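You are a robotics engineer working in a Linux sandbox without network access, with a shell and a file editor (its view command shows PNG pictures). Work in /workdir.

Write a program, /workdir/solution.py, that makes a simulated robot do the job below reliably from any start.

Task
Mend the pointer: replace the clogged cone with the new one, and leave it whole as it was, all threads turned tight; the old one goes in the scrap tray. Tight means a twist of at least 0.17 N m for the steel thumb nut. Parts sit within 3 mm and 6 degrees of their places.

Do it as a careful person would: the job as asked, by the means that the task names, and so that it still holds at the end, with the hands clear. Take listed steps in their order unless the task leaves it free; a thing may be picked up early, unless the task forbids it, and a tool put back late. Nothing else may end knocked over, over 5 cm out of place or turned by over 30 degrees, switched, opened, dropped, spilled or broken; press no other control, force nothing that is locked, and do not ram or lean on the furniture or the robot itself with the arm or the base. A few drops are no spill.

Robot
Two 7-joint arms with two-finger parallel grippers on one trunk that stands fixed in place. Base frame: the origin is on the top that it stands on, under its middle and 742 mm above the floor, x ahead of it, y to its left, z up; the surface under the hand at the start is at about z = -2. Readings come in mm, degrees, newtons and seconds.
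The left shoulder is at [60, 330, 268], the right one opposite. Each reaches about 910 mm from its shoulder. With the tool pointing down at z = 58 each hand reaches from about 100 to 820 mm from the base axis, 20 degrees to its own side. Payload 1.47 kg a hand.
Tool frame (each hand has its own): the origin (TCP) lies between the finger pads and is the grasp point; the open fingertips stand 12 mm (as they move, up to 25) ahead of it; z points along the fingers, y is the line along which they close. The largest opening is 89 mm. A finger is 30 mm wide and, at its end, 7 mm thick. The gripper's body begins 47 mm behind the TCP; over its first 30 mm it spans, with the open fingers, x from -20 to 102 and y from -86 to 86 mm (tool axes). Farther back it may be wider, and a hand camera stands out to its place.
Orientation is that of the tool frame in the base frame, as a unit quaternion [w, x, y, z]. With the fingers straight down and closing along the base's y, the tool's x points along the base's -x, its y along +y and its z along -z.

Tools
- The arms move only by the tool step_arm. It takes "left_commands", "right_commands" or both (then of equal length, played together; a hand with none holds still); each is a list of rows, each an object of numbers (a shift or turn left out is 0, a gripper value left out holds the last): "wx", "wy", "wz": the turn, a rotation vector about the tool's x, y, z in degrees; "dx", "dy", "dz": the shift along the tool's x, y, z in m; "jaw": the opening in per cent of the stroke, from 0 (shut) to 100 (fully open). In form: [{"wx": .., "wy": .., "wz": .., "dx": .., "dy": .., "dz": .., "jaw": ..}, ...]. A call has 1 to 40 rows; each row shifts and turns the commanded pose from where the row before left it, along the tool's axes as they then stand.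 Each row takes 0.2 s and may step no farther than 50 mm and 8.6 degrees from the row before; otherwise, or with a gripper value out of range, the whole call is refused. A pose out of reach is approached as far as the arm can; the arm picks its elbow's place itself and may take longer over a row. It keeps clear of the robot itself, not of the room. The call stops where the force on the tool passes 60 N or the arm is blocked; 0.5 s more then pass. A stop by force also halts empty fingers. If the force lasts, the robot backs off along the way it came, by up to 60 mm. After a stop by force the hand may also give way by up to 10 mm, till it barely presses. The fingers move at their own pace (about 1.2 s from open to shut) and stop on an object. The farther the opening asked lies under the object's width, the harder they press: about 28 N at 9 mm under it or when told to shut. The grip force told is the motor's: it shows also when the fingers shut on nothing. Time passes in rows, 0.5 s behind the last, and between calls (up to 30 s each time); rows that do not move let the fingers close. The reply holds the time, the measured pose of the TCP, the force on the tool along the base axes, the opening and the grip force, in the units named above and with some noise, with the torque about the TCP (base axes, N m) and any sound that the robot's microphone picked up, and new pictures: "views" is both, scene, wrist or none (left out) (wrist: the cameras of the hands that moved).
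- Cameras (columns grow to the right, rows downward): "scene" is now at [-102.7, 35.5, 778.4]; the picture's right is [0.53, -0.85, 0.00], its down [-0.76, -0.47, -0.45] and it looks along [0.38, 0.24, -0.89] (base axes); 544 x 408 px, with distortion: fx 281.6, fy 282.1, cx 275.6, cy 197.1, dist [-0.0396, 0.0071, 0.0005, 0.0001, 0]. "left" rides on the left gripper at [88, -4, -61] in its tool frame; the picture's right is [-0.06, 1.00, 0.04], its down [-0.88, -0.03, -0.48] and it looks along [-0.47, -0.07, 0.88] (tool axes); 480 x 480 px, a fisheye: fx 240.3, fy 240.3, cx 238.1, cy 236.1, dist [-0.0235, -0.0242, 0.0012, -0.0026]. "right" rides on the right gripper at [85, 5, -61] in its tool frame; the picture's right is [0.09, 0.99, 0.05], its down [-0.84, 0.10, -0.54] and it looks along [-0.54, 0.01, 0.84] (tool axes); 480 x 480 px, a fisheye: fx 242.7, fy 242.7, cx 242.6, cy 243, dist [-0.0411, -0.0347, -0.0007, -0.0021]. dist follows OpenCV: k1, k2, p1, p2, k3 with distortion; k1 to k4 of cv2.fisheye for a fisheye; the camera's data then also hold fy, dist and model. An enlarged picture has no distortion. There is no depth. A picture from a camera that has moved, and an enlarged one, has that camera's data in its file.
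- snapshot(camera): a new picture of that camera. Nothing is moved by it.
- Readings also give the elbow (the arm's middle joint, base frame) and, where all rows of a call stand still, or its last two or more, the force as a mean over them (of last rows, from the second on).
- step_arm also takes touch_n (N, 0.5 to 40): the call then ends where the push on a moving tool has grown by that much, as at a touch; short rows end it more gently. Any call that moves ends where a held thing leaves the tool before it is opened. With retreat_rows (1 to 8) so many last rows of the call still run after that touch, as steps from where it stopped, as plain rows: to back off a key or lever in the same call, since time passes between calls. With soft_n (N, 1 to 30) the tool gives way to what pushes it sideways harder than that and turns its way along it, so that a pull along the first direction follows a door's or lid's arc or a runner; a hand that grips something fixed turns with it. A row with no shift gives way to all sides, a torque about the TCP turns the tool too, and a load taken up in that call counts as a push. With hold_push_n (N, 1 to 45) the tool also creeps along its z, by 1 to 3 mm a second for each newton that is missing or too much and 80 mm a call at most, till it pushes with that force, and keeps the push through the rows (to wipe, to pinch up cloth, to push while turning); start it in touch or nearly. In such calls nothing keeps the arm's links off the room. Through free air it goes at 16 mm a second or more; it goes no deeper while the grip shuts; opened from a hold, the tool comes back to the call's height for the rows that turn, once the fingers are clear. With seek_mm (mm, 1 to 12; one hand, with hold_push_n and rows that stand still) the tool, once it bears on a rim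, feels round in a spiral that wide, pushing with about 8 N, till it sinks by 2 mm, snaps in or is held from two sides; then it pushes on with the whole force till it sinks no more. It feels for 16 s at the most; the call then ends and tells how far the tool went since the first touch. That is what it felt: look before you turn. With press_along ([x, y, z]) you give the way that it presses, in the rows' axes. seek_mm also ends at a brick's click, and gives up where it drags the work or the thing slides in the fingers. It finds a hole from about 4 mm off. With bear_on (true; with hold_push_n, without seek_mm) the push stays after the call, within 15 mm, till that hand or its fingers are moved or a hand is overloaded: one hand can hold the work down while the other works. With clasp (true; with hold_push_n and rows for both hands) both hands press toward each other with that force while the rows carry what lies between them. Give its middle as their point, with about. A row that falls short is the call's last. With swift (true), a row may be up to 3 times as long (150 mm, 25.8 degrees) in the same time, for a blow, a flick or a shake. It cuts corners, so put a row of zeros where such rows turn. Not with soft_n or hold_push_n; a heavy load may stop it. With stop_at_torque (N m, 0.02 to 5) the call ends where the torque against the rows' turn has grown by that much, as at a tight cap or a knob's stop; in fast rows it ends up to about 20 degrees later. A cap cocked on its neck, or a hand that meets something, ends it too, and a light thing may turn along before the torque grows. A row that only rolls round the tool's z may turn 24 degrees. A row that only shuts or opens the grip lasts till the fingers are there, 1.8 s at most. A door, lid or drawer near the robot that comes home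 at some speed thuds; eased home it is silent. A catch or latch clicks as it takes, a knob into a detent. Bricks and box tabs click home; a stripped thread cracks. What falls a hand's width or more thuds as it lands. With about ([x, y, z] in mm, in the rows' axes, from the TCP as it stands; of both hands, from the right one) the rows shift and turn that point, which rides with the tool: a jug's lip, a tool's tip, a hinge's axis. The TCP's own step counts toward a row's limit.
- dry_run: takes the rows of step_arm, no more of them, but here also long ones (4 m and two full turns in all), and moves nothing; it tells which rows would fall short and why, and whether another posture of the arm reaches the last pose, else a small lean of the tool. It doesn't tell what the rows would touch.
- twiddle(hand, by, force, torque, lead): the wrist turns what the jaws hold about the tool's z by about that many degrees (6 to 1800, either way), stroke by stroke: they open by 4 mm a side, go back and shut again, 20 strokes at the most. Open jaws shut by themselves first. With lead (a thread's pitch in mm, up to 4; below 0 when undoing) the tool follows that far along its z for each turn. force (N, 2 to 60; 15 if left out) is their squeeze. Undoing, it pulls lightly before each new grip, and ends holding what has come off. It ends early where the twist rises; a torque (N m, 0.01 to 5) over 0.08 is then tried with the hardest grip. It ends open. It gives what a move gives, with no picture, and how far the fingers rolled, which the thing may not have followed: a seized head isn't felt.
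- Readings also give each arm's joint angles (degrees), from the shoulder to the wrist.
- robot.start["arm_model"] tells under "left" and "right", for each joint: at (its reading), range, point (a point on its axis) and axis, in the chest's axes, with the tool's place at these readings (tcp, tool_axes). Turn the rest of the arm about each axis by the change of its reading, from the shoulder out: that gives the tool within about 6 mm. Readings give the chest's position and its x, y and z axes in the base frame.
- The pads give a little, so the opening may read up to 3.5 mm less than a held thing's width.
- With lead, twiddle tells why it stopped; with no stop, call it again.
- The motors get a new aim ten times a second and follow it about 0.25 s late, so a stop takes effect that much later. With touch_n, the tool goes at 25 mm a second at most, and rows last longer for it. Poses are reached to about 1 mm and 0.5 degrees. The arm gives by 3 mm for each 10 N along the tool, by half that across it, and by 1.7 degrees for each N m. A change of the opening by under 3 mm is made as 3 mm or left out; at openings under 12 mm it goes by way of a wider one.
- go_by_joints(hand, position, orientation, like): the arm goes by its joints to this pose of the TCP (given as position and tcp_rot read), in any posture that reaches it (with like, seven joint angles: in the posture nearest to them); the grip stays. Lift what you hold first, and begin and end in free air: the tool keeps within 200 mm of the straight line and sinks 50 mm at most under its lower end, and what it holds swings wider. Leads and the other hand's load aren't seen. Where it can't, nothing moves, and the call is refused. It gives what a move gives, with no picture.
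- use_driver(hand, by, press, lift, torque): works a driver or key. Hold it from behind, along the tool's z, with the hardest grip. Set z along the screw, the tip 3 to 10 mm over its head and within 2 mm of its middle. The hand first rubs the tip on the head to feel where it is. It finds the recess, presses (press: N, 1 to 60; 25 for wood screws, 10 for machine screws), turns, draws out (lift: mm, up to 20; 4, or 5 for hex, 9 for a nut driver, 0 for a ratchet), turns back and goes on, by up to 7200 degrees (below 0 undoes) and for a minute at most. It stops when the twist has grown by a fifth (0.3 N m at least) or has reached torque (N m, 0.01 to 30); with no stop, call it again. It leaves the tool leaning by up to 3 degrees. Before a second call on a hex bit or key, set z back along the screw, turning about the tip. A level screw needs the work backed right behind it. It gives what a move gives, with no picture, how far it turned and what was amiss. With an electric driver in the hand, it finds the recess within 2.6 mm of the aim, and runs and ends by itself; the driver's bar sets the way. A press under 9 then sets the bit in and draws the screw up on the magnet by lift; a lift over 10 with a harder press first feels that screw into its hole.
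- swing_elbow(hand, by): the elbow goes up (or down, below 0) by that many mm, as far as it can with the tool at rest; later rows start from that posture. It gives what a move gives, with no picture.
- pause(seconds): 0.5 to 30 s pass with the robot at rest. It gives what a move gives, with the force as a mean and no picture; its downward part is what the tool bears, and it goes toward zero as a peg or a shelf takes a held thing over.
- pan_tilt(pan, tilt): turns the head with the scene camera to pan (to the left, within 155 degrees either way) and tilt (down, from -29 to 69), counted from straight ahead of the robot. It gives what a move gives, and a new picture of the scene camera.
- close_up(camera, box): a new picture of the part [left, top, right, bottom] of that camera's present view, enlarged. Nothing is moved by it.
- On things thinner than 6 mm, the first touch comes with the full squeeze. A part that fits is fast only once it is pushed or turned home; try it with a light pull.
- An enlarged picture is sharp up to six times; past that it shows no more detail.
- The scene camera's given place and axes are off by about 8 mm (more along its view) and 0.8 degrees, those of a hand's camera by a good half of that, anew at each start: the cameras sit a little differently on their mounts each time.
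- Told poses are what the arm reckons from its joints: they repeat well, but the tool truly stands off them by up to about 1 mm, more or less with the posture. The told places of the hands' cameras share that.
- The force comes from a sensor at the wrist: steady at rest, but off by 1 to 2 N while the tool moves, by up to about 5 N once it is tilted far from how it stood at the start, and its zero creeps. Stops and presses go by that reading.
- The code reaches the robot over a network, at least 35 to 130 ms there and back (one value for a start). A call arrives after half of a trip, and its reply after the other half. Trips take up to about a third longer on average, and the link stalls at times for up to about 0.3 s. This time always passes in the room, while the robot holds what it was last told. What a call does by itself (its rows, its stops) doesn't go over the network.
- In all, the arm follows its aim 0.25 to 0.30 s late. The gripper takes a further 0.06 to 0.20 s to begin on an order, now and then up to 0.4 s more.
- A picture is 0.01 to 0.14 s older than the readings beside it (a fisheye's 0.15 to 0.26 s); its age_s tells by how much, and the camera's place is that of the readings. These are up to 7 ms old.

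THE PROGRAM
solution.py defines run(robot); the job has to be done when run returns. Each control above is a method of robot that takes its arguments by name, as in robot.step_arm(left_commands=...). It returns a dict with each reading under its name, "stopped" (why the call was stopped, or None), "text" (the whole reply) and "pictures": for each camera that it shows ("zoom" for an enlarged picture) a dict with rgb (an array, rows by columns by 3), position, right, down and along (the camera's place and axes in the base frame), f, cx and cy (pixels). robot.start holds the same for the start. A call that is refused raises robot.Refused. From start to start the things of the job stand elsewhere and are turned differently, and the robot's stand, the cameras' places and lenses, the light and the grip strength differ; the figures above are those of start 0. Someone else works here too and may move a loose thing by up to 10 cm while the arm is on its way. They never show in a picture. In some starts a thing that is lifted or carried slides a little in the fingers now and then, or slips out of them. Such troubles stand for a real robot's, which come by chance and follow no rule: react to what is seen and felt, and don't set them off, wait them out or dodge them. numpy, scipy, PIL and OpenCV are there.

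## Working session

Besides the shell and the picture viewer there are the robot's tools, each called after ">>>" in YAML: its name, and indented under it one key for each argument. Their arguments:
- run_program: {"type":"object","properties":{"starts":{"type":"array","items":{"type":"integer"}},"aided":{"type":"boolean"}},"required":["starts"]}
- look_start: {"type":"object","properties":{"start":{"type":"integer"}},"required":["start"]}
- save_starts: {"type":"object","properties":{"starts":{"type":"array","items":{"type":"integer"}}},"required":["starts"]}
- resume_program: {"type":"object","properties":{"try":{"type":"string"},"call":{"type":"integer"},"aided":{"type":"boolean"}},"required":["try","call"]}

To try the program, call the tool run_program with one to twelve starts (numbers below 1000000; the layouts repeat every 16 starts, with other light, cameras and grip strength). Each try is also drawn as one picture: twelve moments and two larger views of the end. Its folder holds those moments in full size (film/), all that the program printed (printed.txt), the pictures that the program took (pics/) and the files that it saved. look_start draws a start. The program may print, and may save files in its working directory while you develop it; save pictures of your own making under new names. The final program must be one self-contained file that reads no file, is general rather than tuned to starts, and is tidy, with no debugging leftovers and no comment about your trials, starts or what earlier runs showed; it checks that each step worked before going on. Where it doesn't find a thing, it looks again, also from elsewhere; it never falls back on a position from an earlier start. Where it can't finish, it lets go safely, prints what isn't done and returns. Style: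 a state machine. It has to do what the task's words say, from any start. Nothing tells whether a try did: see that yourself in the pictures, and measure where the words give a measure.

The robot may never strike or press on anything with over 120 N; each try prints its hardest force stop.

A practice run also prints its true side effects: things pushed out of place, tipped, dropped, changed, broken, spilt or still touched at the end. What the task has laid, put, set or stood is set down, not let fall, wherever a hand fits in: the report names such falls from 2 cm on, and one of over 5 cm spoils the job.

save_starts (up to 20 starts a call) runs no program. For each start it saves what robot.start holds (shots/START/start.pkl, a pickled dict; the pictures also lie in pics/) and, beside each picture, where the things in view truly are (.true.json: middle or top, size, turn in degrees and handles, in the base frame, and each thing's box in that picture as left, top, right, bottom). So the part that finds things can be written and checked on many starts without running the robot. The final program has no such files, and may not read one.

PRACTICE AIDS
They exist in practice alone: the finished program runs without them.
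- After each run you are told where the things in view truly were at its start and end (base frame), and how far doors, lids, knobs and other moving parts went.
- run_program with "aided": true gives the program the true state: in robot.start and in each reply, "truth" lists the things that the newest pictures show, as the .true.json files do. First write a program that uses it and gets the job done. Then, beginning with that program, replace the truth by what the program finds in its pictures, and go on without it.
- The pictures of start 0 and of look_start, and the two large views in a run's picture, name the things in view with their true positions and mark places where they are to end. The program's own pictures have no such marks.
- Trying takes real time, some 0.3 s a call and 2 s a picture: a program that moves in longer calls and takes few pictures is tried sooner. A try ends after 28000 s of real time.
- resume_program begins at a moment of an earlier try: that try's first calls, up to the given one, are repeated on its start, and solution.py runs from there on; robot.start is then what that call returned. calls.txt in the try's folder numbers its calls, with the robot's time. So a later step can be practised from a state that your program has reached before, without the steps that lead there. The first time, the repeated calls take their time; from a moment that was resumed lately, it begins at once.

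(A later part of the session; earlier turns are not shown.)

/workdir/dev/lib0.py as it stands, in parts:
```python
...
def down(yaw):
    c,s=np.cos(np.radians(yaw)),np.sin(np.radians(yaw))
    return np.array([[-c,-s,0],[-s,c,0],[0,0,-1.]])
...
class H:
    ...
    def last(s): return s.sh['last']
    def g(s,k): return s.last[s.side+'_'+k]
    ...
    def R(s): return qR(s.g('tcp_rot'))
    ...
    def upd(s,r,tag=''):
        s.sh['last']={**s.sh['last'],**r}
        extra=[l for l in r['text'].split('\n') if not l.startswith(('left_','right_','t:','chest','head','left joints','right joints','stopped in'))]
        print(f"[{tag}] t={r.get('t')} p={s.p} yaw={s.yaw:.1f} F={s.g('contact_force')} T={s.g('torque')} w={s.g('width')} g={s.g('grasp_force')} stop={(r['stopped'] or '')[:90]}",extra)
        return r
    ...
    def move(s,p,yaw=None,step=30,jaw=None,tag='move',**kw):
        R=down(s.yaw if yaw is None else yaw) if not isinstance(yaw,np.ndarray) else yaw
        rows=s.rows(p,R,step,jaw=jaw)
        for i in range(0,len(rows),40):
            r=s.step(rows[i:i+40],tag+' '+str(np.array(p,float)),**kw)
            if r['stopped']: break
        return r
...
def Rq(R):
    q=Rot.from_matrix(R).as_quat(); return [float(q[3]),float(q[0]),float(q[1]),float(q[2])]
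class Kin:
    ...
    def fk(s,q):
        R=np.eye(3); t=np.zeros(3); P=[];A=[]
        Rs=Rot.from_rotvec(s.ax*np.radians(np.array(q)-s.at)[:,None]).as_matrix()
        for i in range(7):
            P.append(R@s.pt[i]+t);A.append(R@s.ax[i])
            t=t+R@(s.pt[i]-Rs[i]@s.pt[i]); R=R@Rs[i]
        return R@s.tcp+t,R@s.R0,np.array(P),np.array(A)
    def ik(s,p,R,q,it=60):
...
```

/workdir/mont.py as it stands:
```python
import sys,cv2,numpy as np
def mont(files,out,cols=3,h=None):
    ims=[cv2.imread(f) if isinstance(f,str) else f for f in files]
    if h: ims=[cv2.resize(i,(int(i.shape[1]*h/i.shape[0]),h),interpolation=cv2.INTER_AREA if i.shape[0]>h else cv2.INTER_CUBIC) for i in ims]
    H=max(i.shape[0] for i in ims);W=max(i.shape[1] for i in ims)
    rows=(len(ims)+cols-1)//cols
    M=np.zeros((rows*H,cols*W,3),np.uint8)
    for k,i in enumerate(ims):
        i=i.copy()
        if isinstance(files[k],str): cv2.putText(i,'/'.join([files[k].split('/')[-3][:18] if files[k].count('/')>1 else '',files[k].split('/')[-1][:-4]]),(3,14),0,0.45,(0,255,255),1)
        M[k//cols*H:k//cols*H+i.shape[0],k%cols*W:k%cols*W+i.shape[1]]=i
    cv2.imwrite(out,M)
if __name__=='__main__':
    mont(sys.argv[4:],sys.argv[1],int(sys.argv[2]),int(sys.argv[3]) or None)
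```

```bash
cd /workdir; d=$(ls -d runs/* | tail -1); head -80 $d/printed.txt | grep -v '^\[step.*stop= \[\]' | cut -c1-250 | sed 's/stop= \[\]//';  python3 mont.py /tmp/m.png 4 400 $(ls $d/pics/*zoom*.png | tail -4)
```

```text
[] t=465.4 p=[285.6 283.7 102.6] yaw=-55.9 F=[-0.7, 0.3, 0.6] T=[-0.01, -0.07, -0.04] w=24.0 g=22.4 
[jaw] t=466.8 p=[285.6 283.7 102.6] yaw=-55.9 F=[-0.4, 0.0, 0.6] T=[0.0, -0.08, -0.02] w=37.6 g=0.2 
[move [285.7 283.3 101.5]] t=467.7 p=[285.6 283.7 102.6] yaw=-55.9 F=[-0.5, 0.0, 0.5] T=[-0.01, -0.08, -0.02] w=37.6 g=0.1 stop= ["left hand out of reach, approached as far as the arm can: row 1 (row 1: the arm would meet the robot's body; short by 1
[move [285.7  234.05  45.75]] t=470.5 p=[285.5 234.1  45.5] yaw=-0.3 F=[1.6, -0.7, 1.4] T=[-0.07, 0.19, 0.17] w=0.0 g=21.1 
[move [285.7  234.05  32.75]] t=473.1 p=[285.4 233.9  39.4] yaw=-0.1 F=[2.1, -0.5, 1.8] T=[-0.1, 0.24, 0.22] w=0.0 g=20.2 stop=stopped in row 10 (right hand): the force on the tool changed by as much as was asked; the []
[move [285.4 233.9  38.1]] t=474.0 p=[285.7 234.1  39.5] yaw=0.2 F=[1.5, -0.6, 3.6] T=[-0.09, 0.18, 0.17] w=0.0 g=20.5 
[move [285.4 233.9  36.8]] t=474.9 p=[285.6 234.   39.4] yaw=0.3 F=[1.0, -2.9, 7.8] T=[-0.1, 0.18, 0.19] w=0.0 g=20.7 
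[move [285.4 233.9  35.5]] t=475.7 p=[285.6 234.   39.4] yaw=0.3 F=[0.5, -3.4, 9.3] T=[-0.08, 0.15, 0.18] w=0.0 g=21.0 
[move [285.4 233.9  34.2]] t=476.6 p=[285.6 234.   39.4] yaw=0.3 F=[0.5, -4.3, 11.1] T=[-0.09, 0.16, 0.2] w=0.0 g=20.6 
[jaw] t=478.7 p=[285.6 283.8 102.7] yaw=-55.9 F=[-0.4, 0.1, 0.6] T=[-0.01, -0.09, -0.01] w=24.0 g=27.2 
tight -60.1 -0.01 [0.01, -0.03, -0.01] [285.6 234.   39.3] [0.2, -4.1, 11.0]
tight -63.8 -0.02 [-0.02, -0.01, -0.03] [285.6 234.1  39.3] [0.4, -4.3, 11.0]
    TRUE [('steel thumb nut', [286.0, 284.0, 80.0], 101.0, 0, [72.0, 88.0]), ('pointer base', [286.0, 284.0, 41.0], -79.0, 0, [-2.0, 85.0])]
tight -68.1 0.0 [0.01, -0.02, 0.01] [285.7 234.1  39.3] [0.2, -4.0, 11.1]
tight -72.0 -0.023 [-0.02, 0.0, -0.05] [285.7 234.2  39.3] [0.0, -5.4, 11.8]
tight -75.9 -0.02 [-0.03, -0.03, 0.0] [285.7 234.2  39.3] [0.6, -2.3, 10.0]
    TRUE [('steel thumb nut', [286.0, 284.0, 80.0], 89.0, 0, [72.0, 88.0]), ('pointer base', [286.0, 284.0, 41.0], -79.0, 0, [-2.0, 85.0])]
tight -80.0 -0.02 [0.0, -0.03, -0.03] [285.7 234.3  39.3] [0.3, -5.0, 11.6]
tight -83.9 -0.01 [-0.03, 0.01, -0.01] [285.7 234.3  39.3] [0.9, -3.0, 10.0]
tight -88.1 -0.017 [0.0, -0.03, -0.02] [285.8 234.3  39.3] [0.5, -3.6, 11.0]
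    TRUE [('steel thumb nut', [286.0, 284.0, 80.0], 77.0, 0, [72.0, 88.0]), ('pointer base', [286.0, 284.0, 41.0], -79.0, 0, [-2.0, 85.0])]
tight -92.1 -0.003 [-0.02, 0.01, 0.0] [285.8 234.4  39.3] [0.5, -3.7, 10.8]
tight -96.0 -0.013 [0.0, -0.02, -0.02] [285.8 234.4  39.3] [0.4, -3.8, 11.0]
tight -100.0 -0.01 [-0.02, -0.02, 0.01] [285.8 234.4  39.3] [0.9, -2.7, 9.9]
    TRUE [('steel thumb nut', [286.0, 284.0, 80.0], 65.0, 0, [72.0, 88.0]), ('pointer base', [286.0, 284.0, 41.0], -79.0, 0, [-2.0, 85.0])]
tight -103.9 -0.017 [-0.02, 0.0, -0.03] [285.7 234.4  39.5] [0.5, -4.2, 11.4]
tight -107.8 -0.023 [-0.01, -0.03, -0.03] [285.8 234.4  39.5] [0.6, -3.3, 10.8]
tight -112.0 -0.013 [0.0, -0.03, -0.01] [285.8 234.4  39.5] [0.4, -3.9, 11.2]
    TRUE [('steel thumb nut', [286.0, 284.0, 80.0], 53.0, 0, [72.0, 88.0]), ('pointer base', [286.0, 284.0, 41.0], -79.0, 0, [-2.0, 85.0])]
[jaw] t=526.4 p=[285.6 284.1 102.3] yaw=-112.0 F=[-0.3, 0.1, 0.3] T=[-0.03, -0.04, -0.01] w=37.6 g=0.0 
[jaw] t=528.4 p=[285.6 284.1 102.4] yaw=-112.0 F=[-0.4, 0.0, 0.2] T=[-0.01, -0.07, -0.01] w=24.0 g=28.4 
loose -108.0 -0.003 [0.0, 0.01, -0.02] [285.8 234.5  39.5] [0.8, -2.9, 10.5]
loose -104.1 -0.01 [0.0, 0.0, -0.03] [285.8 234.5  39.5] [1.0, -2.9, 10.4]
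loose -100.0 -0.003 [-0.01, 0.0, 0.0] [285.8 234.6  39.5] [1.0, -2.9, 10.4]
    TRUE [('steel thumb nut', [286.0, 284.0, 80.0], 65.0, 0, [72.0, 88.0]), ('pointer base', [286.0, 284.0, 41.0], -79.0, 0, [-2.0, 85.0])]
loose -95.9 -0.017 [-0.01, 0.0, -0.04] [285.9 234.6  39.5] [0.8, -2.9, 10.3]
loose -92.1 -0.02 [-0.04, 0.0, -0.02] [285.9 234.6  39.5] [1.0, -2.5, 10.3]
loose -88.1 -0.023 [0.0, -0.04, -0.03] [285.9 234.6  39.5] [0.6, -3.3, 11.4]
    TRUE [('steel thumb nut', [286.0, 284.0, 80.0], 77.0, 0, [72.0, 88.0]), ('pointer base', [286.0, 284.0, 41.0], -79.0, 0, [-2.0, 85.0])]
loose -84.2 -0.013 [-0.03, 0.0, -0.01] [285.9 234.7  39.5] [1.2, -1.8, 9.5]
loose -80.0 -0.02 [0.0, -0.03, -0.03] [285.9 234.7  39.5] [0.9, -1.6, 10.3]
loose -75.9 -0.007 [-0.03, 0.01, 0.0] [285.9 234.7  39.5] [1.2, -1.5, 9.8]
    TRUE [('steel thumb nut', [286.0, 284.0, 80.0], 89.0, 0, [72.0, 88.0]), ('pointer base', [286.0, 284.0, 41.0], -79.0, 0, [-2.0, 85.0])]
loose -72.0 0.0 [0.01, -0.01, 0.0] [285.9 234.7  39.5] [1.1, -1.1, 9.9]
loose -68.1 -0.007 [-0.03, 0.0, 0.01] [285.9 234.7  39.5] [1.7, 0.4, 8.7]
loose -64.0 -0.03 [-0.03, -0.03, -0.03] [285.9 234.7  39.5] [1.1, -1.0, 9.8]
    TRUE [('steel thumb nut', [286.0, 284.0, 80.0], 101.0, 0, [72.0, 88.0]), ('pointer base', [286.0, 284.0, 41.0], -79.0, 0, [-2.0, 85.0])]
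[tw] t=575.5 p=[286.1 284.1 102.3] yaw=176.0 F=[-0.5, -0.1, -0.1] T=[0.0, -0.06, -0.03] w=37.6 g=0.0 stop= ['fingers rolled: 120.0', 'strokes: 2']
    TRUE [('steel thumb nut', [286.0, 284.0, 80.0], -19.0, 0, [72.0, 87.0]), ('pointer base', [286.0, 284.0, 41.0], -79.0, 0, [-2.0, 85.0])]
[jaw] t=578.0 p=[285.6 285.3 101.1] yaw=176.2 F=[0.4, 4.3, -1.7] T=[0.05, -0.1, 0.05] w=58.9 g=0.0 
[move [285.7 283.3 180. ]] t=581.0 p=[286.2 282.6 180.3] yaw=-89.8 F=[-0.6, -0.2, -0.1] T=[0.03, -0.08, -0.02] w=59.6 g=0.0 
[move [285.4 203.9  74.2]] t=582.2 p=[286.3 203.6  74.7] yaw=0.1 F=[1.8, -0.6, 1.0] T=[-0.05, 0.21, 0.19] w=0.0 g=21.2 
[move [278.6 459.6 180. ]] t=584.1 p=[278.2 459.2 180.7] yaw=-90.0 F=[-0.6, 0.1, 0.2] T=[0.01, -0.09, -0.02] w=80.4 g=0.1 
```

View /tmp/m.png

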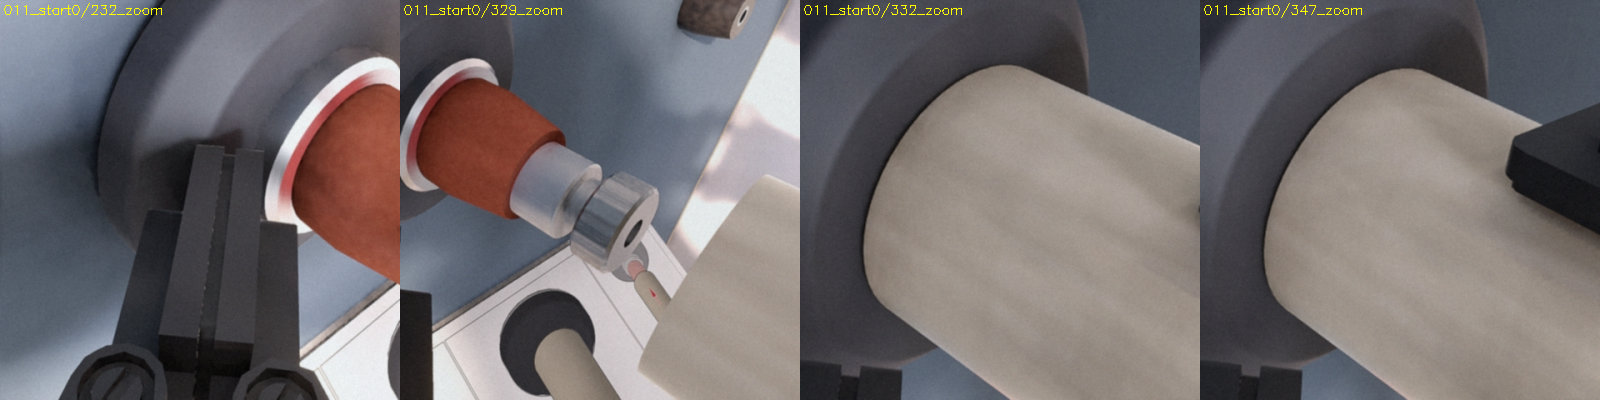

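```bash
cd /workdir; cat > /tmp/a.py <<'E'
import sys,pickle; sys.path.insert(0,'dev')
from lib0 import *
d=pickle.load(open('shots/0/start.pkl','rb'))
K=Kin(d,'left')
rng=np.random.default_rng(0)
for r,z in ((128,60),(128,180),(168,60),(200,60),(300,30)):
  print('r',r,z); seen=[]
  for i in range(60):
    q=K.ik(np.array([60+r,330,z],float),down(180),rng.uniform(K.lo,K.hi)*[.8,.8,.7,1,1,1,1])
    if q is not None and abs(q[2])<90 and not any(np.abs(q-s).max()<25 for s in seen):
        seen.append(q)
  for q in sorted(seen,key=lambda q:q[4]):
    if q[4]>=0: print(q.round(),(K.fk(q)[2][[3,4]]-[60,330,0]).round().tolist())
E
python3 /tmp/a.py; python3 - <<'E'
import json,glob
for s in (5,21,37,53):
  for f in glob.glob(f'/workdir/shots/{s}/pics/*.true.json'):
    print([ (t['centre'],t['size'],t['yaw']) for t in json.load(open(f))['things'] if t['name']=='leaflet'],end=' ')
E
python3 mont.py /tmp/m.png 4 400 shots/{5,11,1}/pics/000_{scene,left,right}.png shots/12/pics/000_{scene,left,right}.png
```

```text
r 128 60
[  64.  -30.  -44.  171.  145.  -37. -127.] [[-17.0, 119.0, 541.0], [174.0, -61.0, 307.0]]
r 128 180
[-24. -89.  17. 174.  17.  95. -22.] [[-261.0, -133.0, 322.0], [58.0, -29.0, 427.0]]
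[ -52. -101.   31.  171.   33.  109.  -47.] [[-160.0, -251.0, 255.0], [77.0, -56.0, 427.0]]
[  69.  -54.  -34.  160.  151.  -71. -122.] [[-48.0, 208.0, 476.0], [169.0, -64.0, 427.0]]
r 168 60
[104. -91. -78. 172. 102. -93. -84.] [[122.0, 272.0, 273.0], [160.0, -76.0, 307.0]]
[  83.  -34.  -63.  165.  133.  -42. -117.] [[31.0, 147.0, 526.0], [202.0, -68.0, 307.0]]
r 200 60
[-40. -59.  60. 178.  58.  60. -38.] [[-152.0, -187.0, 444.0], [140.0, -46.0, 307.0]]
[-54. -91.  76. 175.  77.  92. -49.] [[-129.0, -268.0, 274.0], [151.0, -58.0, 307.0]]
[106. -90. -80. 165. 100. -93. -88.] [[131.0, 267.0, 275.0], [198.0, -76.0, 307.0]]
[  90.  -28.  -73.  158.  136.  -40. -124.] [[51.0, 124.0, 534.0], [243.0, -63.0, 307.0]]
r 300 30
[-76. -34.  87. 159.  60.  41. -42.] [[12.0, -171.0, 512.0], [244.0, -51.0, 277.0]]
[ 115.  -92.  -88.  144.   90.  -93. -102.] [[170.0, 245.0, 258.0], [316.0, -74.0, 277.0]]
[ -80. -110.   87.  156.   96.  110.  -54.] [[3.0, -281.0, 170.0], [256.0, -62.0, 277.0]]
[ -62.   50.   81.  141.  112.  -55. -111.] [[153.0, 180.0, 450.0], [328.0, -71.0, 277.0]]
[] [] [] [] [] [] [] [] [] [] [] [] 
```

View /tmp/m.png

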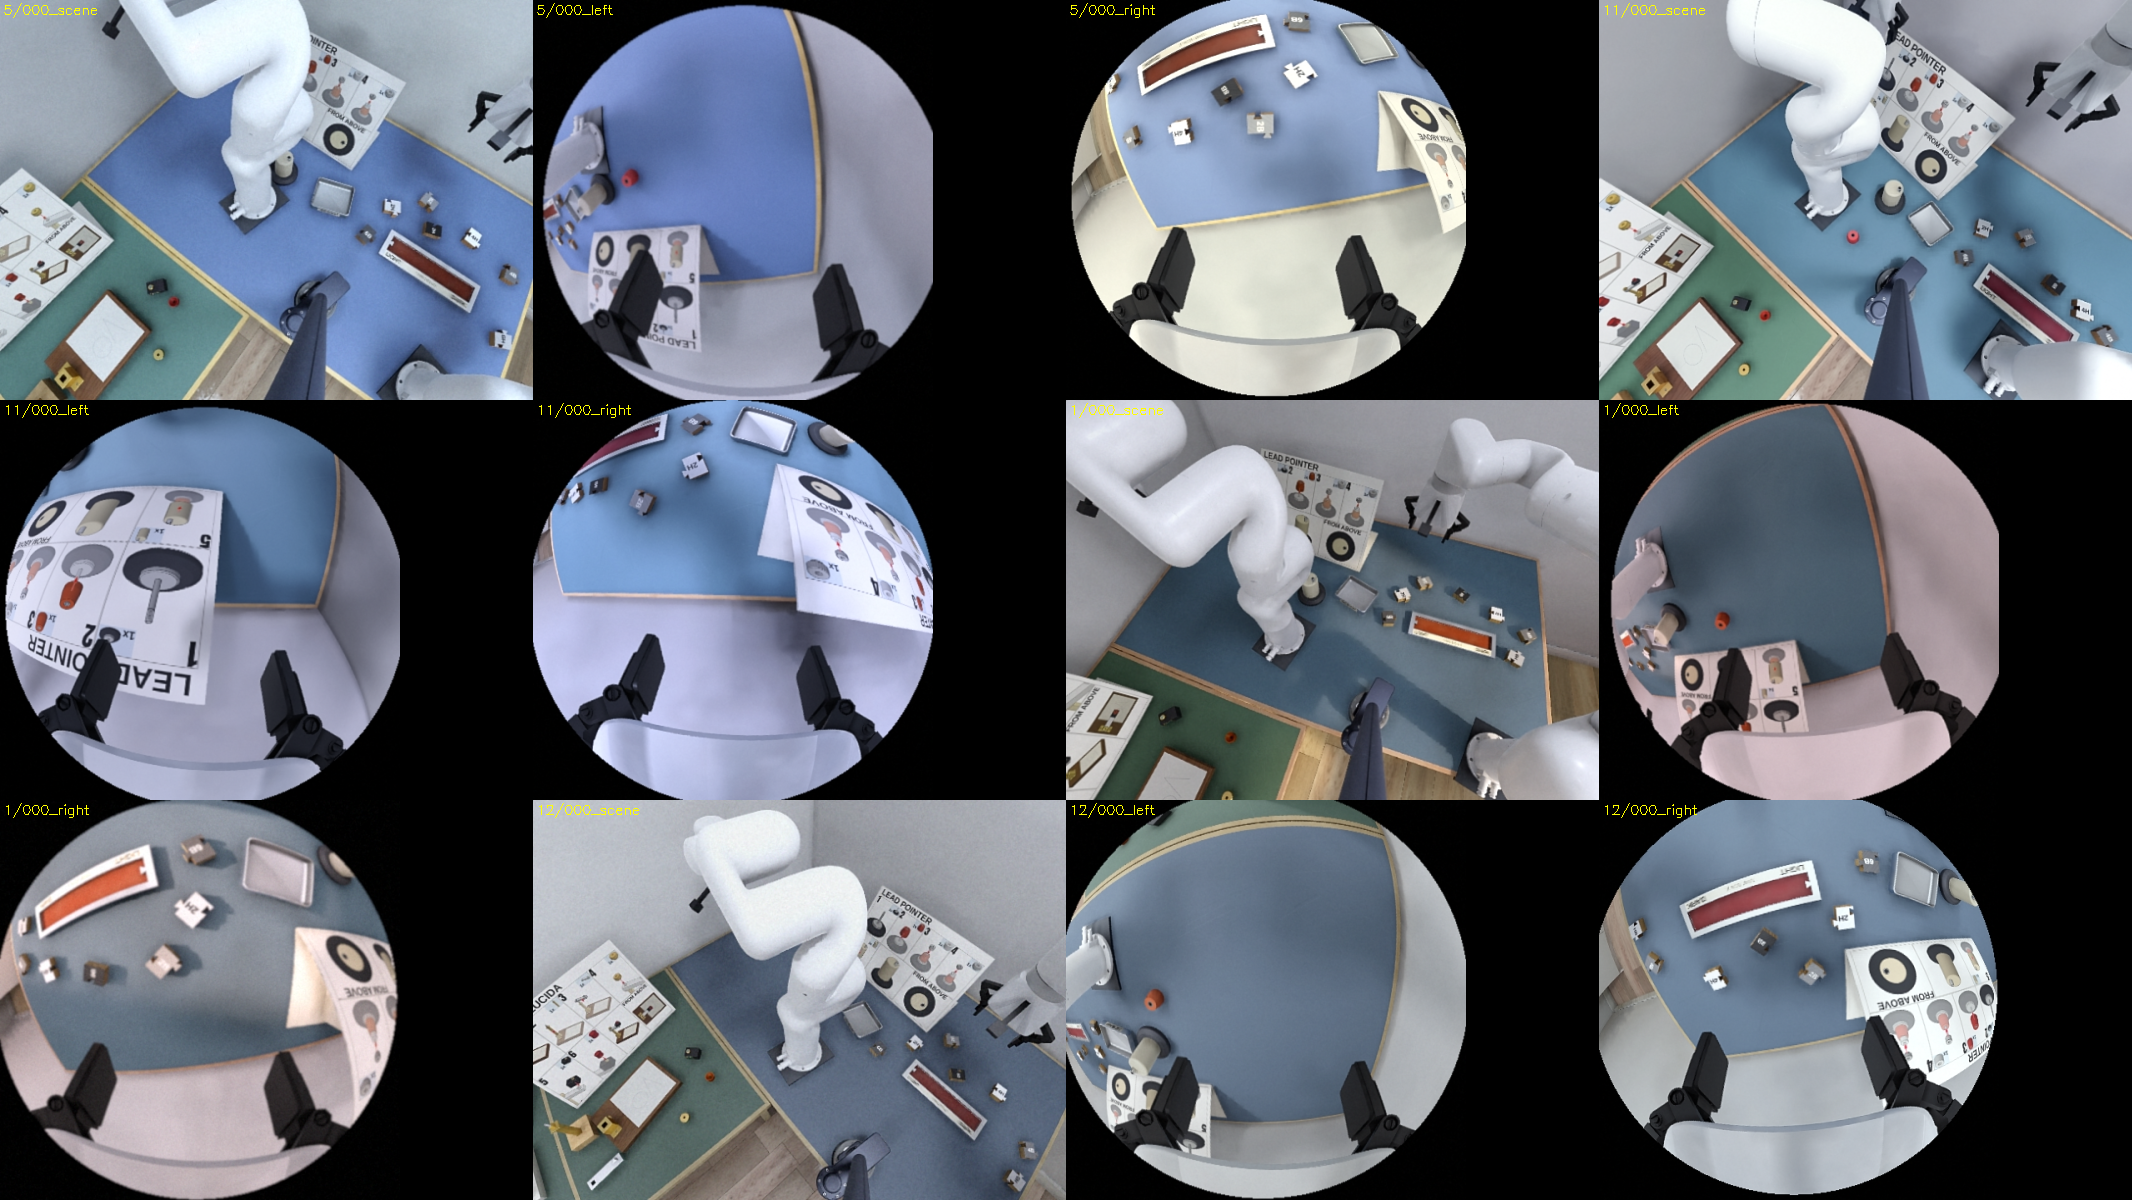

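```bash
cd /workdir; cat > dev/e1.py <<'E'
def run(robot):
    sh={'last':robot.start}; L=H(robot,'left',sh); R=H(robot,'right',sh)
    K=Kin(robot.start,'left')
    az=60; u=np.array([np.cos(np.radians(az)),np.sin(np.radians(az)),0]); B=np.array([60,330,0.])
    def P(r,z): return B+u*r+[0,0,z]
    def J(): print('    J',L.g('joint angles'),L.g('elbow'),L.last.get("left joints allow a turn about the tool's z of"))
    def probe(r0):
        for z in (180,100,40):
            L.move(P(r0,z),az-90); J()
            for dy in (-90,-120,-150,-180,-60,-30):
                rot=[{'wz':-(dy+90)/5}]*5
                Rn=down(az+dy); t=Rn.T@(-u*0.005)
                d=robot.dry_run(left_commands=rot+[dict(dx=t[0],dy=t[1])]*30)
                txt=d['text']; import re
                m=re.search(r'\(row (\d+): (.*)',txt)
                print('  z',z,'dy',dy,'r_fail',r0-5*(int(m.group(1))-5) if m else None,m.group(2)[:150] if m else txt)
    L.move(P(350,330),az-90); J()
    probe(260)
    L.move(P(350,300),az-90)
    for sg in (1,-1):
        q=K.ik(P(330,250),down(az-90),[-az+sg*30,-10,-sg*25,130,sg*160,-60,sg*20+(90 if sg>0 else 90)])
        q2=K.ik(P(330,250),down(az-90),[-az+sg*30,-10,-sg*25,130,sg*160,-60,-90])
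        print(q,q2)
        if q is None or abs(q[4])<120: q=q2
        try: L.upd(robot.go_by_joints(hand='left',position=list(P(330,250)),orientation=Rq(down(az-90)),like=[float(v) for v in q]),'gbj'); L.cp=None; J()
        except robot.Refused as e: print('refused',e); continue
        probe(230)
        L.move(P(160,100),az-90); J(); L.move(P(160,180),az-90); J(); L.move(P(160,60),az-90); J()
        L.move(P(160,100),az-150); J(); L.move(P(160,100),az-70); J();
        L.move(P(128,100),az-130); J(); L.move(P(128,180),az-130); J(); L.move(P(128,50),az-130); J()
        L.move(P(330,250),az-90); J()
E
cat dev/lib0.py dev/e1.py > solution.py
```

```text
(no output)
```

>>> run_program:
  starts: [0]
  aided: true

```text
start 0: the program crashed; ended at 11 s after 23 calls; force stops 0; side effects: none; picture: runs/012_start0/film.png
truly, at the start (base frame, mm): new cone middle [395.0, 312.0, 13.0], turned -89.0 degrees; pointer hood middle [286.0, 278.0, 64.0], turned -79.0 degrees; scrap tray top [244.0, 101.0, 2.0], turned -144.0 degrees; leaflet middle [533.0, 368.0, 122.0], turned -96.0 degrees; tone block middle [346.0, -69.0, 8.0], turned -69.0 degrees; tone block middle [387.0, -159.0, 8.0], turned 0.0 degrees; scrap tray middle [244.0, 101.0, 11.0], turned -144.0 degrees; tone block middle [202.0, -23.0, 8.0], turned -79.0 degrees; tone block middle [368.0, -241.0, 8.0], turned 175.0 degrees; pointer base middle [286.0, 278.0, 41.0], turned -79.0 degrees; tone scale frame middle [218.0, -230.0, 5.0], turned -96.0 degrees
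truly, at the end (base frame, mm): new cone middle [395.0, 312.0, 13.0], turned -89.0 degrees; pointer hood middle [286.0, 278.0, 64.0], turned -79.0 degrees; scrap tray top [244.0, 101.0, 2.0], turned -144.0 degrees; tone block middle [346.0, -69.0, 8.0], turned -69.0 degrees; tone block middle [387.0, -159.0, 8.0], turned 0.0 degrees; scrap tray middle [244.0, 101.0, 11.0], turned -144.0 degrees; tone block middle [202.0, -23.0, 8.0], turned -79.0 degrees; tone block middle [368.0, -241.0, 8.0], turned 175.0 degrees; leaflet middle [533.0, 368.0, 122.0], turned -96.0 degrees; pointer base middle [286.0, 278.0, 41.0], turned -79.0 degrees; tone scale frame middle [218.0, -230.0, 5.0], turned -96.0 degrees
ast pose from here; it does with the tool
  z 100 dy -180 r_fail 135 joint 2, 4 at its end (1 is at the shoulder); short by 5.0 mm and 0.0 degrees; no clear posture reaches the last pose from here; it does with the tool
  z 100 dy -60 r_fail 135 joint 2, 4 at its end (1 is at the shoulder); short by 4.0 mm and 0.0 degrees; no clear posture reaches the last pose from here)
  z 100 dy -30 r_fail 165 joint 4, 7 at its end (1 is at the shoulder); short by 5.0 mm and 0.0 degrees; no clear posture reaches the last pose from here; it does with the tool
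[move [190.   555.17  40.  ]] t=7.7 p=[189.8 555.3  39.9] yaw=-29.8 F=[0.0, -0.3, 0.1] T=[0.03, 0.01, 0.0] w=88.8 g=0.0 stop= []
    J [-52.5, -16.3, -9.5, 171.0, -5.7, 25.4, 93.8] [33.2, 309.0, 564.1] [310.0, -110.0]
  z 40 dy -90 r_fail 165 joint 2, 4 at its end (1 is at the shoulder); short by 7.0 mm and 0.0 degrees; no clear posture reaches the last pose from here)
  z 40 dy -120 r_fail 175 the arm would meet the robot's body; short by 4.0 mm and 0.0 degrees; no clear posture reaches the last pose from here)
  z 40 dy -150 r_fail 165 joint 2, 4 at its end (1 is at the shoulder); short by 7.0 mm and 0.0 degrees; no clear posture reaches the last pose from here; it does with the tool
  z 40 dy -180 r_fail 165 joint 2, 4 at its end (1 is at the shoulder); short by 7.0 mm and 0.0 degrees; no clear posture reaches the last pose from here; it does with the tool
  z 40 dy -60 r_fail 175 the arm would meet the robot's body; short by 5.0 mm and 0.0 degrees; no clear posture reaches the last pose from here)
  z 40 dy -30 r_fail 190 joint 4, 7 at its end (1 is at the shoulder); short by 6.0 mm and 0.0 degrees; no clear posture reaches the last pose from here; it does with the tool
[move [235.   633.11 300.  ]] t=11.1 p=[235.2 632.6 299.4] yaw=-29.8 F=[-0.1, -0.2, 0.1] T=[0.03, -0.02, 0.0] w=88.8 g=0.0 stop= []
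None None
Traceback (most recent call last):
  File "solution.py", line 160, in run
    try: L.upd(robot.go_by_joints(hand='left',position=list(P(330,250)),orientation=Rq(down(az-90)),like=[float(v) for v in q]),'gbj'); L.cp=None; J()
                                                                                                                            ^
TypeError: 'NoneType' object is not iterable
```

```bash
cd /workdir; d=$(ls -d runs/* | tail -1); cat $d/printed.txt | sed 's/F=.*stop= //; s/; short by [^;]*//; s/no clear posture reaches the last pose from here//; s/the arm would meet/meets/' | cut -c1-170 | head -90
```

```text
[move [235.   633.11 330.  ]] t=2.2 p=[234.4 633.5 329.7] yaw=-29.8 []
    J [-50.9, -25.3, -7.4, 124.3, -2.9, 80.8, 93.1] [6.1, 273.9, 555.1] [340.0, -90.0]
[move [190.   555.17 180.  ]] t=4.0 p=[190.  555.1 180. ] yaw=-29.7 []
    J [-52.7, -41.6, -7.1, 159.9, -5.1, 61.6, 94.7] [-38.8, 210.2, 522.0] [330.0, -150.0]
  z 180 dy -90 r_fail 150 meets the robot's body; )
  z 180 dy -120 r_fail 130 meets the robot's body; )
  z 180 dy -150 r_fail 120 meets the robot's body; ; it does with the tool turned b
  z 180 dy -180 r_fail 125 meets the robot's body; ; it does with the tool turned b
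  z 180 dy -60 r_fail 125 meets the robot's body; )
  z 180 dy -30 r_fail 150 meets the robot's body; ; it does with the tool turned b
[move [190.   555.17 100.  ]] t=6.0 p=[189.6 555.2  99.1] yaw=-29.7 []
    J [-53.1, -30.7, -8.4, 168.1, -6.0, 42.7, 94.4] [-8.9, 251.0, 545.8] [310.0, -130.0]
  z 100 dy -90 r_fail 150 meets the robot's body; )
  z 100 dy -120 r_fail 135 joint 2, 4 at its end (1 is at the shoulder); )
  z 100 dy -150 r_fail 135 joint 2, 4 at its end (1 is at the shoulder); ; it does with the tool
  z 100 dy -180 r_fail 135 joint 2, 4 at its end (1 is at the shoulder); ; it does with the tool
  z 100 dy -60 r_fail 135 joint 2, 4 at its end (1 is at the shoulder); )
  z 100 dy -30 r_fail 165 joint 4, 7 at its end (1 is at the shoulder); ; it does with the tool
[move [190.   555.17  40.  ]] t=7.7 p=[189.8 555.3  39.9] yaw=-29.8 []
    J [-52.5, -16.3, -9.5, 171.0, -5.7, 25.4, 93.8] [33.2, 309.0, 564.1] [310.0, -110.0]
  z 40 dy -90 r_fail 165 joint 2, 4 at its end (1 is at the shoulder); )
  z 40 dy -120 r_fail 175 meets the robot's body; )
  z 40 dy -150 r_fail 165 joint 2, 4 at its end (1 is at the shoulder); ; it does with the tool
  z 40 dy -180 r_fail 165 joint 2, 4 at its end (1 is at the shoulder); ; it does with the tool
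  z 40 dy -60 r_fail 175 meets the robot's body; )
  z 40 dy -30 r_fail 190 joint 4, 7 at its end (1 is at the shoulder); ; it does with the tool
[move [235.   633.11 300.  ]] t=11.1 p=[235.2 632.6 299.4] yaw=-29.8 []
None None
Traceback (most recent call last):
  File "solution.py", line 160, in run
    try: L.upd(robot.go_by_joints(hand='left',position=list(P(330,250)),orientation=Rq(down(az-90)),like=[float(v) for v in q]),'gbj'); L.cp=None; J()
                                                                                                                            ^
TypeError: 'NoneType' object is not iterable
```

```bash
cd /workdir; cat >> dev/lib0.py <<'E'
def Rz(a): c,s=np.cos(a),np.sin(a); return np.array([[c,-s,0],[s,c,0],[0,0,1.]])
def Ry(a): c,s=np.cos(a),np.sin(a); return np.array([[c,0,s],[0,1.,0],[-s,0,c]])
def wrap(a): return (a+180)%360-180
def family(K,p,R,step=5):
    tcp,R0,P,A=K.fk(np.zeros(7)); s=np.sign(A[0][2]); S=P[0]; up=P[3]-S; fo=P[4]-P[3]; ha=tcp-P[4]; out=[]
    for q7 in np.radians(np.arange(-175,176,step)):
        R6=R@R0.T@Rz(-s*q7); d=p-R6@ha-S
        c=(d@d-up@up-fo@fo)/2/np.linalg.norm(up)/np.linalg.norm(fo)
        if abs(c)>1: continue
        q4=np.arccos(c)+np.arctan2(up[0],up[2])-np.arctan2(fo[0],fo[2])
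        d4=Ry(-q4)@up+fo; d6=R6.T@d; n=np.hypot(d6[0],d6[2])
        if abs(d4[2])>n: continue
        for sg in (1,-1):
            q6=-np.arctan2(d6[0],d6[2])+sg*np.arccos(d4[2]/n)
            R5=R6@Ry(-q6); d5=R5.T@d*np.sign(d4[0]); q5=-s*np.arctan2(d5[1],d5[0])
            a,b,c=Rot.from_matrix(R5@Rz(-s*q5)@Ry(-q4)).as_euler('ZYZ')
            for a,b,c in ((a,b,c),(a+np.pi,-b,c+np.pi)):
                q=wrap(np.degrees([s*a,b,s*c,0,q5,q6,q7])); q[3]=np.degrees(q4)
                if (q>=K.lo).all() and (q<=K.hi).all(): out.append(q)
    return np.array(out)
E
cat > /tmp/a.py <<'E'
import sys,pickle; sys.path.insert(0,'dev')
from lib0 import *
d=pickle.load(open('shots/0/start.pkl','rb'))
K=Kin(d,'left')
for r,z in ((128,40),(128,100),(128,190),(168,60),(200,30),(200,100),(200,190),(230,30),(230,100),(230,190),(300,30),(300,190),(300,250),(450,190)):
  print('r',r,z)
  Q=family(K,np.array([60+r,330,z],float),down(-90),10)
  for q in Q:
    if abs(q[2])<80 and (0<=q[4]<30 or q[4]>150): print('  ',q.round(),(K.fk(q)[2][[3,4]]-[60,330,0]).round().tolist())
E
python3 /tmp/a.py
```

```text
r 128 40
   [ 24. -13. -19. 168. 170. -25. -75.] [[-9.0, 23.0, 565.0], [201.0, -20.0, 287.0]]
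   [ 38. -15. -29. 168. 163. -26. -65.] [[-8.0, 39.0, 563.0], [197.0, -32.0, 287.0]]
   [ 50. -17. -37. 169. 157. -27. -55.] [[-6.0, 56.0, 561.0], [190.0, -44.0, 287.0]]
r 128 100
   [ 20. -27. -14. 165. 171. -41. -75.] [[-76.0, 42.0, 553.0], [201.0, -20.0, 347.0]]
   [ 33. -29. -22. 165. 164. -43. -65.] [[-72.0, 70.0, 548.0], [197.0, -32.0, 347.0]]
   [ 45. -32. -29. 166. 158. -44. -55.] [[-65.0, 100.0, 541.0], [190.0, -44.0, 347.0]]
   [ 55. -36. -35. 167. 152. -47. -45.] [[-54.0, 131.0, 530.0], [182.0, -54.0, 347.0]]
r 128 190
   [ 20. -38. -11. 156. 172. -62. -75.] [[-128.0, 58.0, 531.0], [201.0, -20.0, 437.0]]
   [ 33. -40. -18. 156. 167. -63. -65.] [[-118.0, 96.0, 524.0], [197.0, -32.0, 437.0]]
   [ 45. -44. -24. 157. 162. -65. -55.] [[-103.0, 133.0, 514.0], [190.0, -44.0, 437.0]]
   [ 56. -48. -29. 158. 158. -68. -45.] [[-83.0, 169.0, 499.0], [182.0, -54.0, 437.0]]
   [ 67. -53. -32. 159. 153. -72. -35.] [[-56.0, 202.0, 480.0], [172.0, -62.0, 437.0]]
   [-50. -98.  29. 170.  30. 107.  45.] [[-170.0, -244.0, 272.0], [74.0, -54.0, 437.0]]
   [-39. -93.  24. 171.  25. 101.  55.] [[-216.0, -202.0, 300.0], [66.0, -44.0, 437.0]]
   [-28. -89.  18. 172.  18.  97.  65.] [[-251.0, -150.0, 322.0], [59.0, -32.0, 437.0]]
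   [-17. -87.  11. 172.  11.  94.  75.] [[-274.0, -92.0, 337.0], [55.0, -20.0, 437.0]]
   [ -5. -85.   4. 173.   4.  92.  85.] [[-286.0, -31.0, 345.0], [52.0, -7.0, 437.0]]
r 168 60
   [ 36. -11. -31. 159. 169. -30. -75.] [[8.0, 28.0, 565.0], [241.0, -20.0, 307.0]]
   [ 52. -14. -44. 160. 162. -31. -65.] [[9.0, 47.0, 562.0], [237.0, -32.0, 307.0]]
   [ 63. -17. -52. 161. 154. -33. -55.] [[12.0, 69.0, 558.0], [230.0, -43.0, 307.0]]
r 200 30
   [-59.   5.  64. 154. 168. -24. -75.] [[67.0, 20.0, 558.0], [273.0, -20.0, 277.0]]
   [-70.   8.  77. 154. 160. -25. -65.] [[67.0, 33.0, 556.0], [269.0, -32.0, 277.0]]
r 200 100
   [ 40. -13. -35. 152. 169. -39. -75.] [[3.0, 37.0, 564.0], [273.0, -20.0, 347.0]]
   [ 57. -17. -48. 152. 161. -41. -65.] [[6.0, 63.0, 559.0], [269.0, -32.0, 347.0]]
   [ 68. -22. -55. 153. 153. -43. -55.] [[10.0, 91.0, 552.0], [262.0, -43.0, 347.0]]
   [-16. -53.  22. 178.  22.  55.  75.] [[-193.0, -76.0, 482.0], [127.0, -20.0, 347.0]]
   [ -5. -51.   7. 178.   7.  53.  85.] [[-195.0, -25.0, 492.0], [124.0, -7.0, 347.0]]
r 200 190
   [ 31. -23. -23. 144. 170. -57. -75.] [[-49.0, 52.0, 557.0], [273.0, -20.0, 437.0]]
   [ 47. -27. -34. 145. 163. -59. -65.] [[-41.0, 88.0, 550.0], [269.0, -32.0, 437.0]]
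   [ 60. -32. -42. 146. 156. -62. -55.] [[-30.0, 123.0, 538.0], [262.0, -43.0, 437.0]]
   [-32. -66.  27. 165.  25.  80.  65.] [[-199.0, -151.0, 430.0], [131.0, -32.0, 437.0]]
   [-19. -62.  17. 166.  15.  75.  75.] [[-217.0, -91.0, 450.0], [127.0, -20.0, 437.0]]
   [ -6. -60.   6. 166.   5.  73.  85.] [[-225.0, -30.0, 460.0], [124.0, -7.0, 437.0]]
r 230 30
   [-34.   9.  38. 148. 168. -26. -75.] [[89.0, 21.0, 552.0], [303.0, -20.0, 277.0]]
   [-49.  11.  56. 148. 159. -27. -65.] [[89.0, 36.0, 550.0], [299.0, -32.0, 277.0]]
   [-58.  14.  68. 150. 151. -28. -55.] [[90.0, 52.0, 547.0], [292.0, -43.0, 277.0]]
   [-19. -21.  27. 176.  24.  25.  75.] [[-52.0, -44.0, 558.0], [157.0, -20.0, 277.0]]
   [ -6. -20.   9. 177.   8.  23.  85.] [[-52.0, -14.0, 561.0], [154.0, -7.0, 277.0]]
r 230 100
   [ 63.  -9. -58. 146. 168. -40. -75.] [[32.0, 37.0, 562.0], [303.0, -20.0, 347.0]]
   [ 76. -14. -67. 146. 160. -41. -65.] [[34.0, 62.0, 557.0], [299.0, -32.0, 347.0]]
   [ 83. -20. -70. 147. 152. -43. -55.] [[38.0, 90.0, 550.0], [292.0, -43.0, 347.0]]
   [-19. -42.  24. 173.  21.  49.  75.] [[-146.0, -72.0, 518.0], [157.0, -20.0, 347.0]]
   [ -6. -40.   8. 173.   7.  47.  85.] [[-147.0, -24.0, 526.0], [154.0, -7.0, 347.0]]
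r 230 190
   [ 40. -18. -32. 139. 169. -57. -75.] [[-17.0, 51.0, 561.0], [303.0, -20.0, 437.0]]
   [ 57. -23. -44. 139. 162. -58. -65.] [[-11.0, 85.0, 553.0], [299.0, -32.0, 437.0]]
   [ 70. -29. -52. 140. 154. -61. -55.] [[-0.0, 121.0, 540.0], [292.0, -43.0, 437.0]]
   [-35. -58.  30. 161.  26.  74.  65.] [[-169.0, -149.0, 463.0], [161.0, -32.0, 437.0]]
   [-21. -53.  19. 162.  16.  70.  75.] [[-184.0, -89.0, 484.0], [157.0, -20.0, 437.0]]
   [ -7. -51.   6. 163.   5.  68.  85.] [[-191.0, -30.0, 494.0], [154.0, -7.0, 437.0]]
r 300 30
   [-19.  18.  23. 133. 166. -31. -75.] [[136.0, 25.0, 532.0], [373.0, -20.0, 277.0]]
   [-30.  20.  37. 134. 157. -32. -65.] [[137.0, 43.0, 529.0], [369.0, -32.0, 277.0]]
   [-54. -10.  59. 163.  21.  24.  75.] [[23.0, -45.0, 562.0], [227.0, -20.0, 277.0]]
   [-24.  -6.  26. 164.   7.  22.  85.] [[23.0, -15.0, 565.0], [224.0, -7.0, 277.0]]
r 300 190
   [ 93. -19. -80. 126. 159. -59. -65.] [[56.0, 82.0, 549.0], [369.0, -32.0, 437.0]]
   [-45. -42.  41. 151.  29.  66.  65.] [[-93.0, -143.0, 512.0], [231.0, -32.0, 437.0]]
   [-29. -36.  27. 152.  17.  62.  75.] [[-105.0, -85.0, 534.0], [227.0, -20.0, 437.0]]
   [-10. -32.   9. 152.   6.  60.  85.] [[-110.0, -28.0, 544.0], [224.0, -7.0, 437.0]]
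r 300 250
   [ 75. -13. -66. 118. 168. -67. -75.] [[36.0, 54.0, 559.0], [373.0, -20.0, 497.0]]
   [ 86. -21. -70. 119. 159. -69. -65.] [[43.0, 90.0, 549.0], [369.0, -32.0, 497.0]]
   [ 93. -29. -70. 120. 151. -73. -55.] [[56.0, 125.0, 532.0], [362.0, -43.0, 497.0]]
   [-46. -45.  36. 143.  25.  77.  65.] [[-100.0, -150.0, 505.0], [231.0, -32.0, 497.0]]
   [-30. -39.  24. 144.  15.  73.  75.] [[-116.0, -90.0, 527.0], [227.0, -20.0, 497.0]]
   [-10. -35.   9. 144.   5.  71.  85.] [[-124.0, -30.0, 537.0], [224.0, -7.0, 497.0]]
r 450 190
   [ -8.  28.  12.  87. 174. -66. -85.] [[182.0, 15.0, 504.0], [526.0, -7.0, 437.0]]
   [-23.  31.  35.  87. 162. -68. -75.] [[184.0, 46.0, 498.0], [523.0, -20.0, 437.0]]
   [-78.  -6.  76. 125.   7.  57.  85.] [[47.0, -27.0, 561.0], [374.0, -7.0, 437.0]]
```

```bash
cd /workdir; python3 - <<'E'
s=open('dev/e1.py').read()
a=s.index("        q=K.ik(P(330"); b=s.index("        try: L.upd")
s=s[:a]+"        Q=family(K,P(330,250),down(az-90)); q=Q[np.argmin(np.abs(Q[:,4]-sg*165)+0.1*np.abs(Q[:,2]))]; print(q)\n"+s[b:]
s=s.replace("    probe(260)\n","")
open('dev/e1.py','w').write(s)
E
cat dev/lib0.py dev/e1.py > solution.py
```

```text
(no output)
```

>>> run_program:
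  starts: [0]
  aided: true

```text
start 0: the program ran to its end; ended at 62 s after 64 calls; force stops 0; side effects: none; picture: runs/013_start0/film.png
truly, at the start (base frame, mm): new cone middle [395.0, 312.0, 13.0], turned -89.0 degrees; pointer hood middle [286.0, 278.0, 64.0], turned -79.0 degrees; scrap tray top [244.0, 101.0, 2.0], turned -144.0 degrees; leaflet middle [533.0, 368.0, 122.0], turned -96.0 degrees; tone block middle [346.0, -69.0, 8.0], turned -69.0 degrees; tone block middle [387.0, -159.0, 8.0], turned 0.0 degrees; scrap tray middle [244.0, 101.0, 11.0], turned -144.0 degrees; tone block middle [202.0, -23.0, 8.0], turned -79.0 degrees; tone block middle [368.0, -241.0, 8.0], turned 175.0 degrees; pointer base middle [286.0, 278.0, 41.0], turned -79.0 degrees; tone scale frame middle [218.0, -230.0, 5.0], turned -96.0 degrees
truly, at the end (base frame, mm): new cone middle [395.0, 312.0, 13.0], turned -89.0 degrees; pointer hood middle [286.0, 278.0, 64.0], turned -79.0 degrees; scrap tray top [244.0, 101.0, 2.0], turned -144.0 degrees; tone block middle [346.0, -69.0, 8.0], turned -69.0 degrees; tone block middle [387.0, -159.0, 8.0], turned 0.0 degrees; scrap tray middle [244.0, 101.0, 11.0], turned -144.0 degrees; tone block middle [202.0, -23.0, 8.0], turned -79.0 degrees; tone block middle [368.0, -241.0, 8.0], turned 175.0 degrees; leaflet middle [533.0, 368.0, 122.0], turned -96.0 degrees; pointer base middle [286.0, 278.0, 41.0], turned -79.0 degrees; tone scale frame middle [218.0, -230.0, 5.0], turned -96.0 degrees; prism head middle [-188.0, 421.0, 15.0], turned -176.0 degrees
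degrees; no clear posture reaches the last pose from here)
  z 40 dy -30 r_fail 140 the arm would meet the robot's body; short by 5.0 mm and 0.0 degrees; no clear posture reaches the last pose from here)
[move [140.   468.56 100.  ]] t=46.6 p=[140.  467.9  99.3] yaw=-29.7 F=[0.0, -0.2, 0.0] T=[0.02, 0.0, 0.0] w=88.8 g=0.1 stop= []
    J [56.7, 31.5, -134.4, 161.8, -148.8, -45.9, -134.8] [158.0, 249.0, 537.1] [70.0, -60.0]
[move [140.   468.56 180.  ]] t=48.1 p=[140.3 468.  179.6] yaw=-29.7 F=[0.2, -0.1, 0.0] T=[0.0, 0.03, -0.01] w=88.8 g=0.0 stop= []
    J [51.2, 46.6, -139.8, 155.1, -149.6, -67.0, -141.3] [203.0, 207.0, 498.0] [70.0, -50.0]
[move [140.   468.56  60.  ]] t=49.6 p=[140.1 468.2  59.5] yaw=-29.7 F=[0.3, 0.0, 0.1] T=[0.01, 0.03, 0.0] w=88.8 g=0.0 stop= []
    J [43.8, 28.2, -121.8, 164.9, -139.8, -38.3, -144.7] [173.1, 283.0, 539.0] [70.0, -60.0]
[move [140.   468.56 100.  ]] t=51.8 p=[140.3 468.3  99.2] yaw=-89.8 F=[0.2, 0.0, -0.1] T=[0.0, 0.03, -0.02] w=88.8 g=0.1 stop= []
    J [78.3, 22.5, -148.5, 159.8, -162.1, -41.1, -175.8] [100.9, 266.0, 556.0] [10.0, -120.0]
[move [140.   468.56 100.  ]] t=54.7 p=[140.3 468.2  99.3] yaw=-9.8 F=[0.3, 0.0, 0.3] T=[-0.02, 0.05, -0.01] w=88.8 g=0.1 stop= []
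    J [52.9, 34.0, -131.9, 162.2, -145.9, -47.3, -118.6] [173.0, 245.9, 530.3] [90.0, -40.0]
[move [124.   440.85 100.  ]] t=55.8 p=[138.3 464.9  99.2] yaw=-18.4 F=[0.0, 0.0, 0.1] T=[-0.01, 0.01, 0.0] w=88.8 g=0.1 stop= ["left hand out of reach, approached as far as the arm can: row 2 (row 2: the arm would meet the robot's body; short by 4.0 mm and 7.0 degrees)"]
    J [56.0, 32.9, -134.5, 162.6, -147.9, -46.6, -125.2] [163.0, 245.1, 533.9] [0.0, -50.0]
[move [124.   440.85 180.  ]] t=57.4 p=[138.  463.8 180. ] yaw=-18.3 F=[0.2, -0.2, 0.1] T=[0.02, 0.04, 0.0] w=88.8 g=0.1 stop= []
    J [49.1, 49.2, -140.0, 156.2, -148.6, -68.6, -133.0] [212.9, 204.0, 490.0] [0.0, -40.0]
[move [124.   440.85  50.  ]] t=58.9 p=[138.  464.5  99.2] yaw=-18.3 F=[0.1, -0.2, 0.1] T=[0.02, 0.03, 0.0] w=88.8 g=0.2 stop= ["left hand out of reach, approached as far as the arm can: row 4 (row 4: the arm would meet the robot's body; short by 24.0 mm and 0.0 degrees)"]
    J [46.8, 39.6, -129.4, 164.1, -140.8, -51.0, -135.6] [200.1, 240.0, 514.8] [0.0, -50.0]
[move [225.   615.79 250.  ]] t=61.5 p=[ 62.8 652.3 300.1] yaw=21.7 F=[0.2, -0.2, 0.1] T=[0.03, 0.03, -0.01] w=88.8 g=0.1 stop= []
    J [-10.1, 27.6, -104.5, 107.9, -153.1, -81.0, -99.4] [173.0, 402.1, 534.0] [100.0, -290.0]
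```

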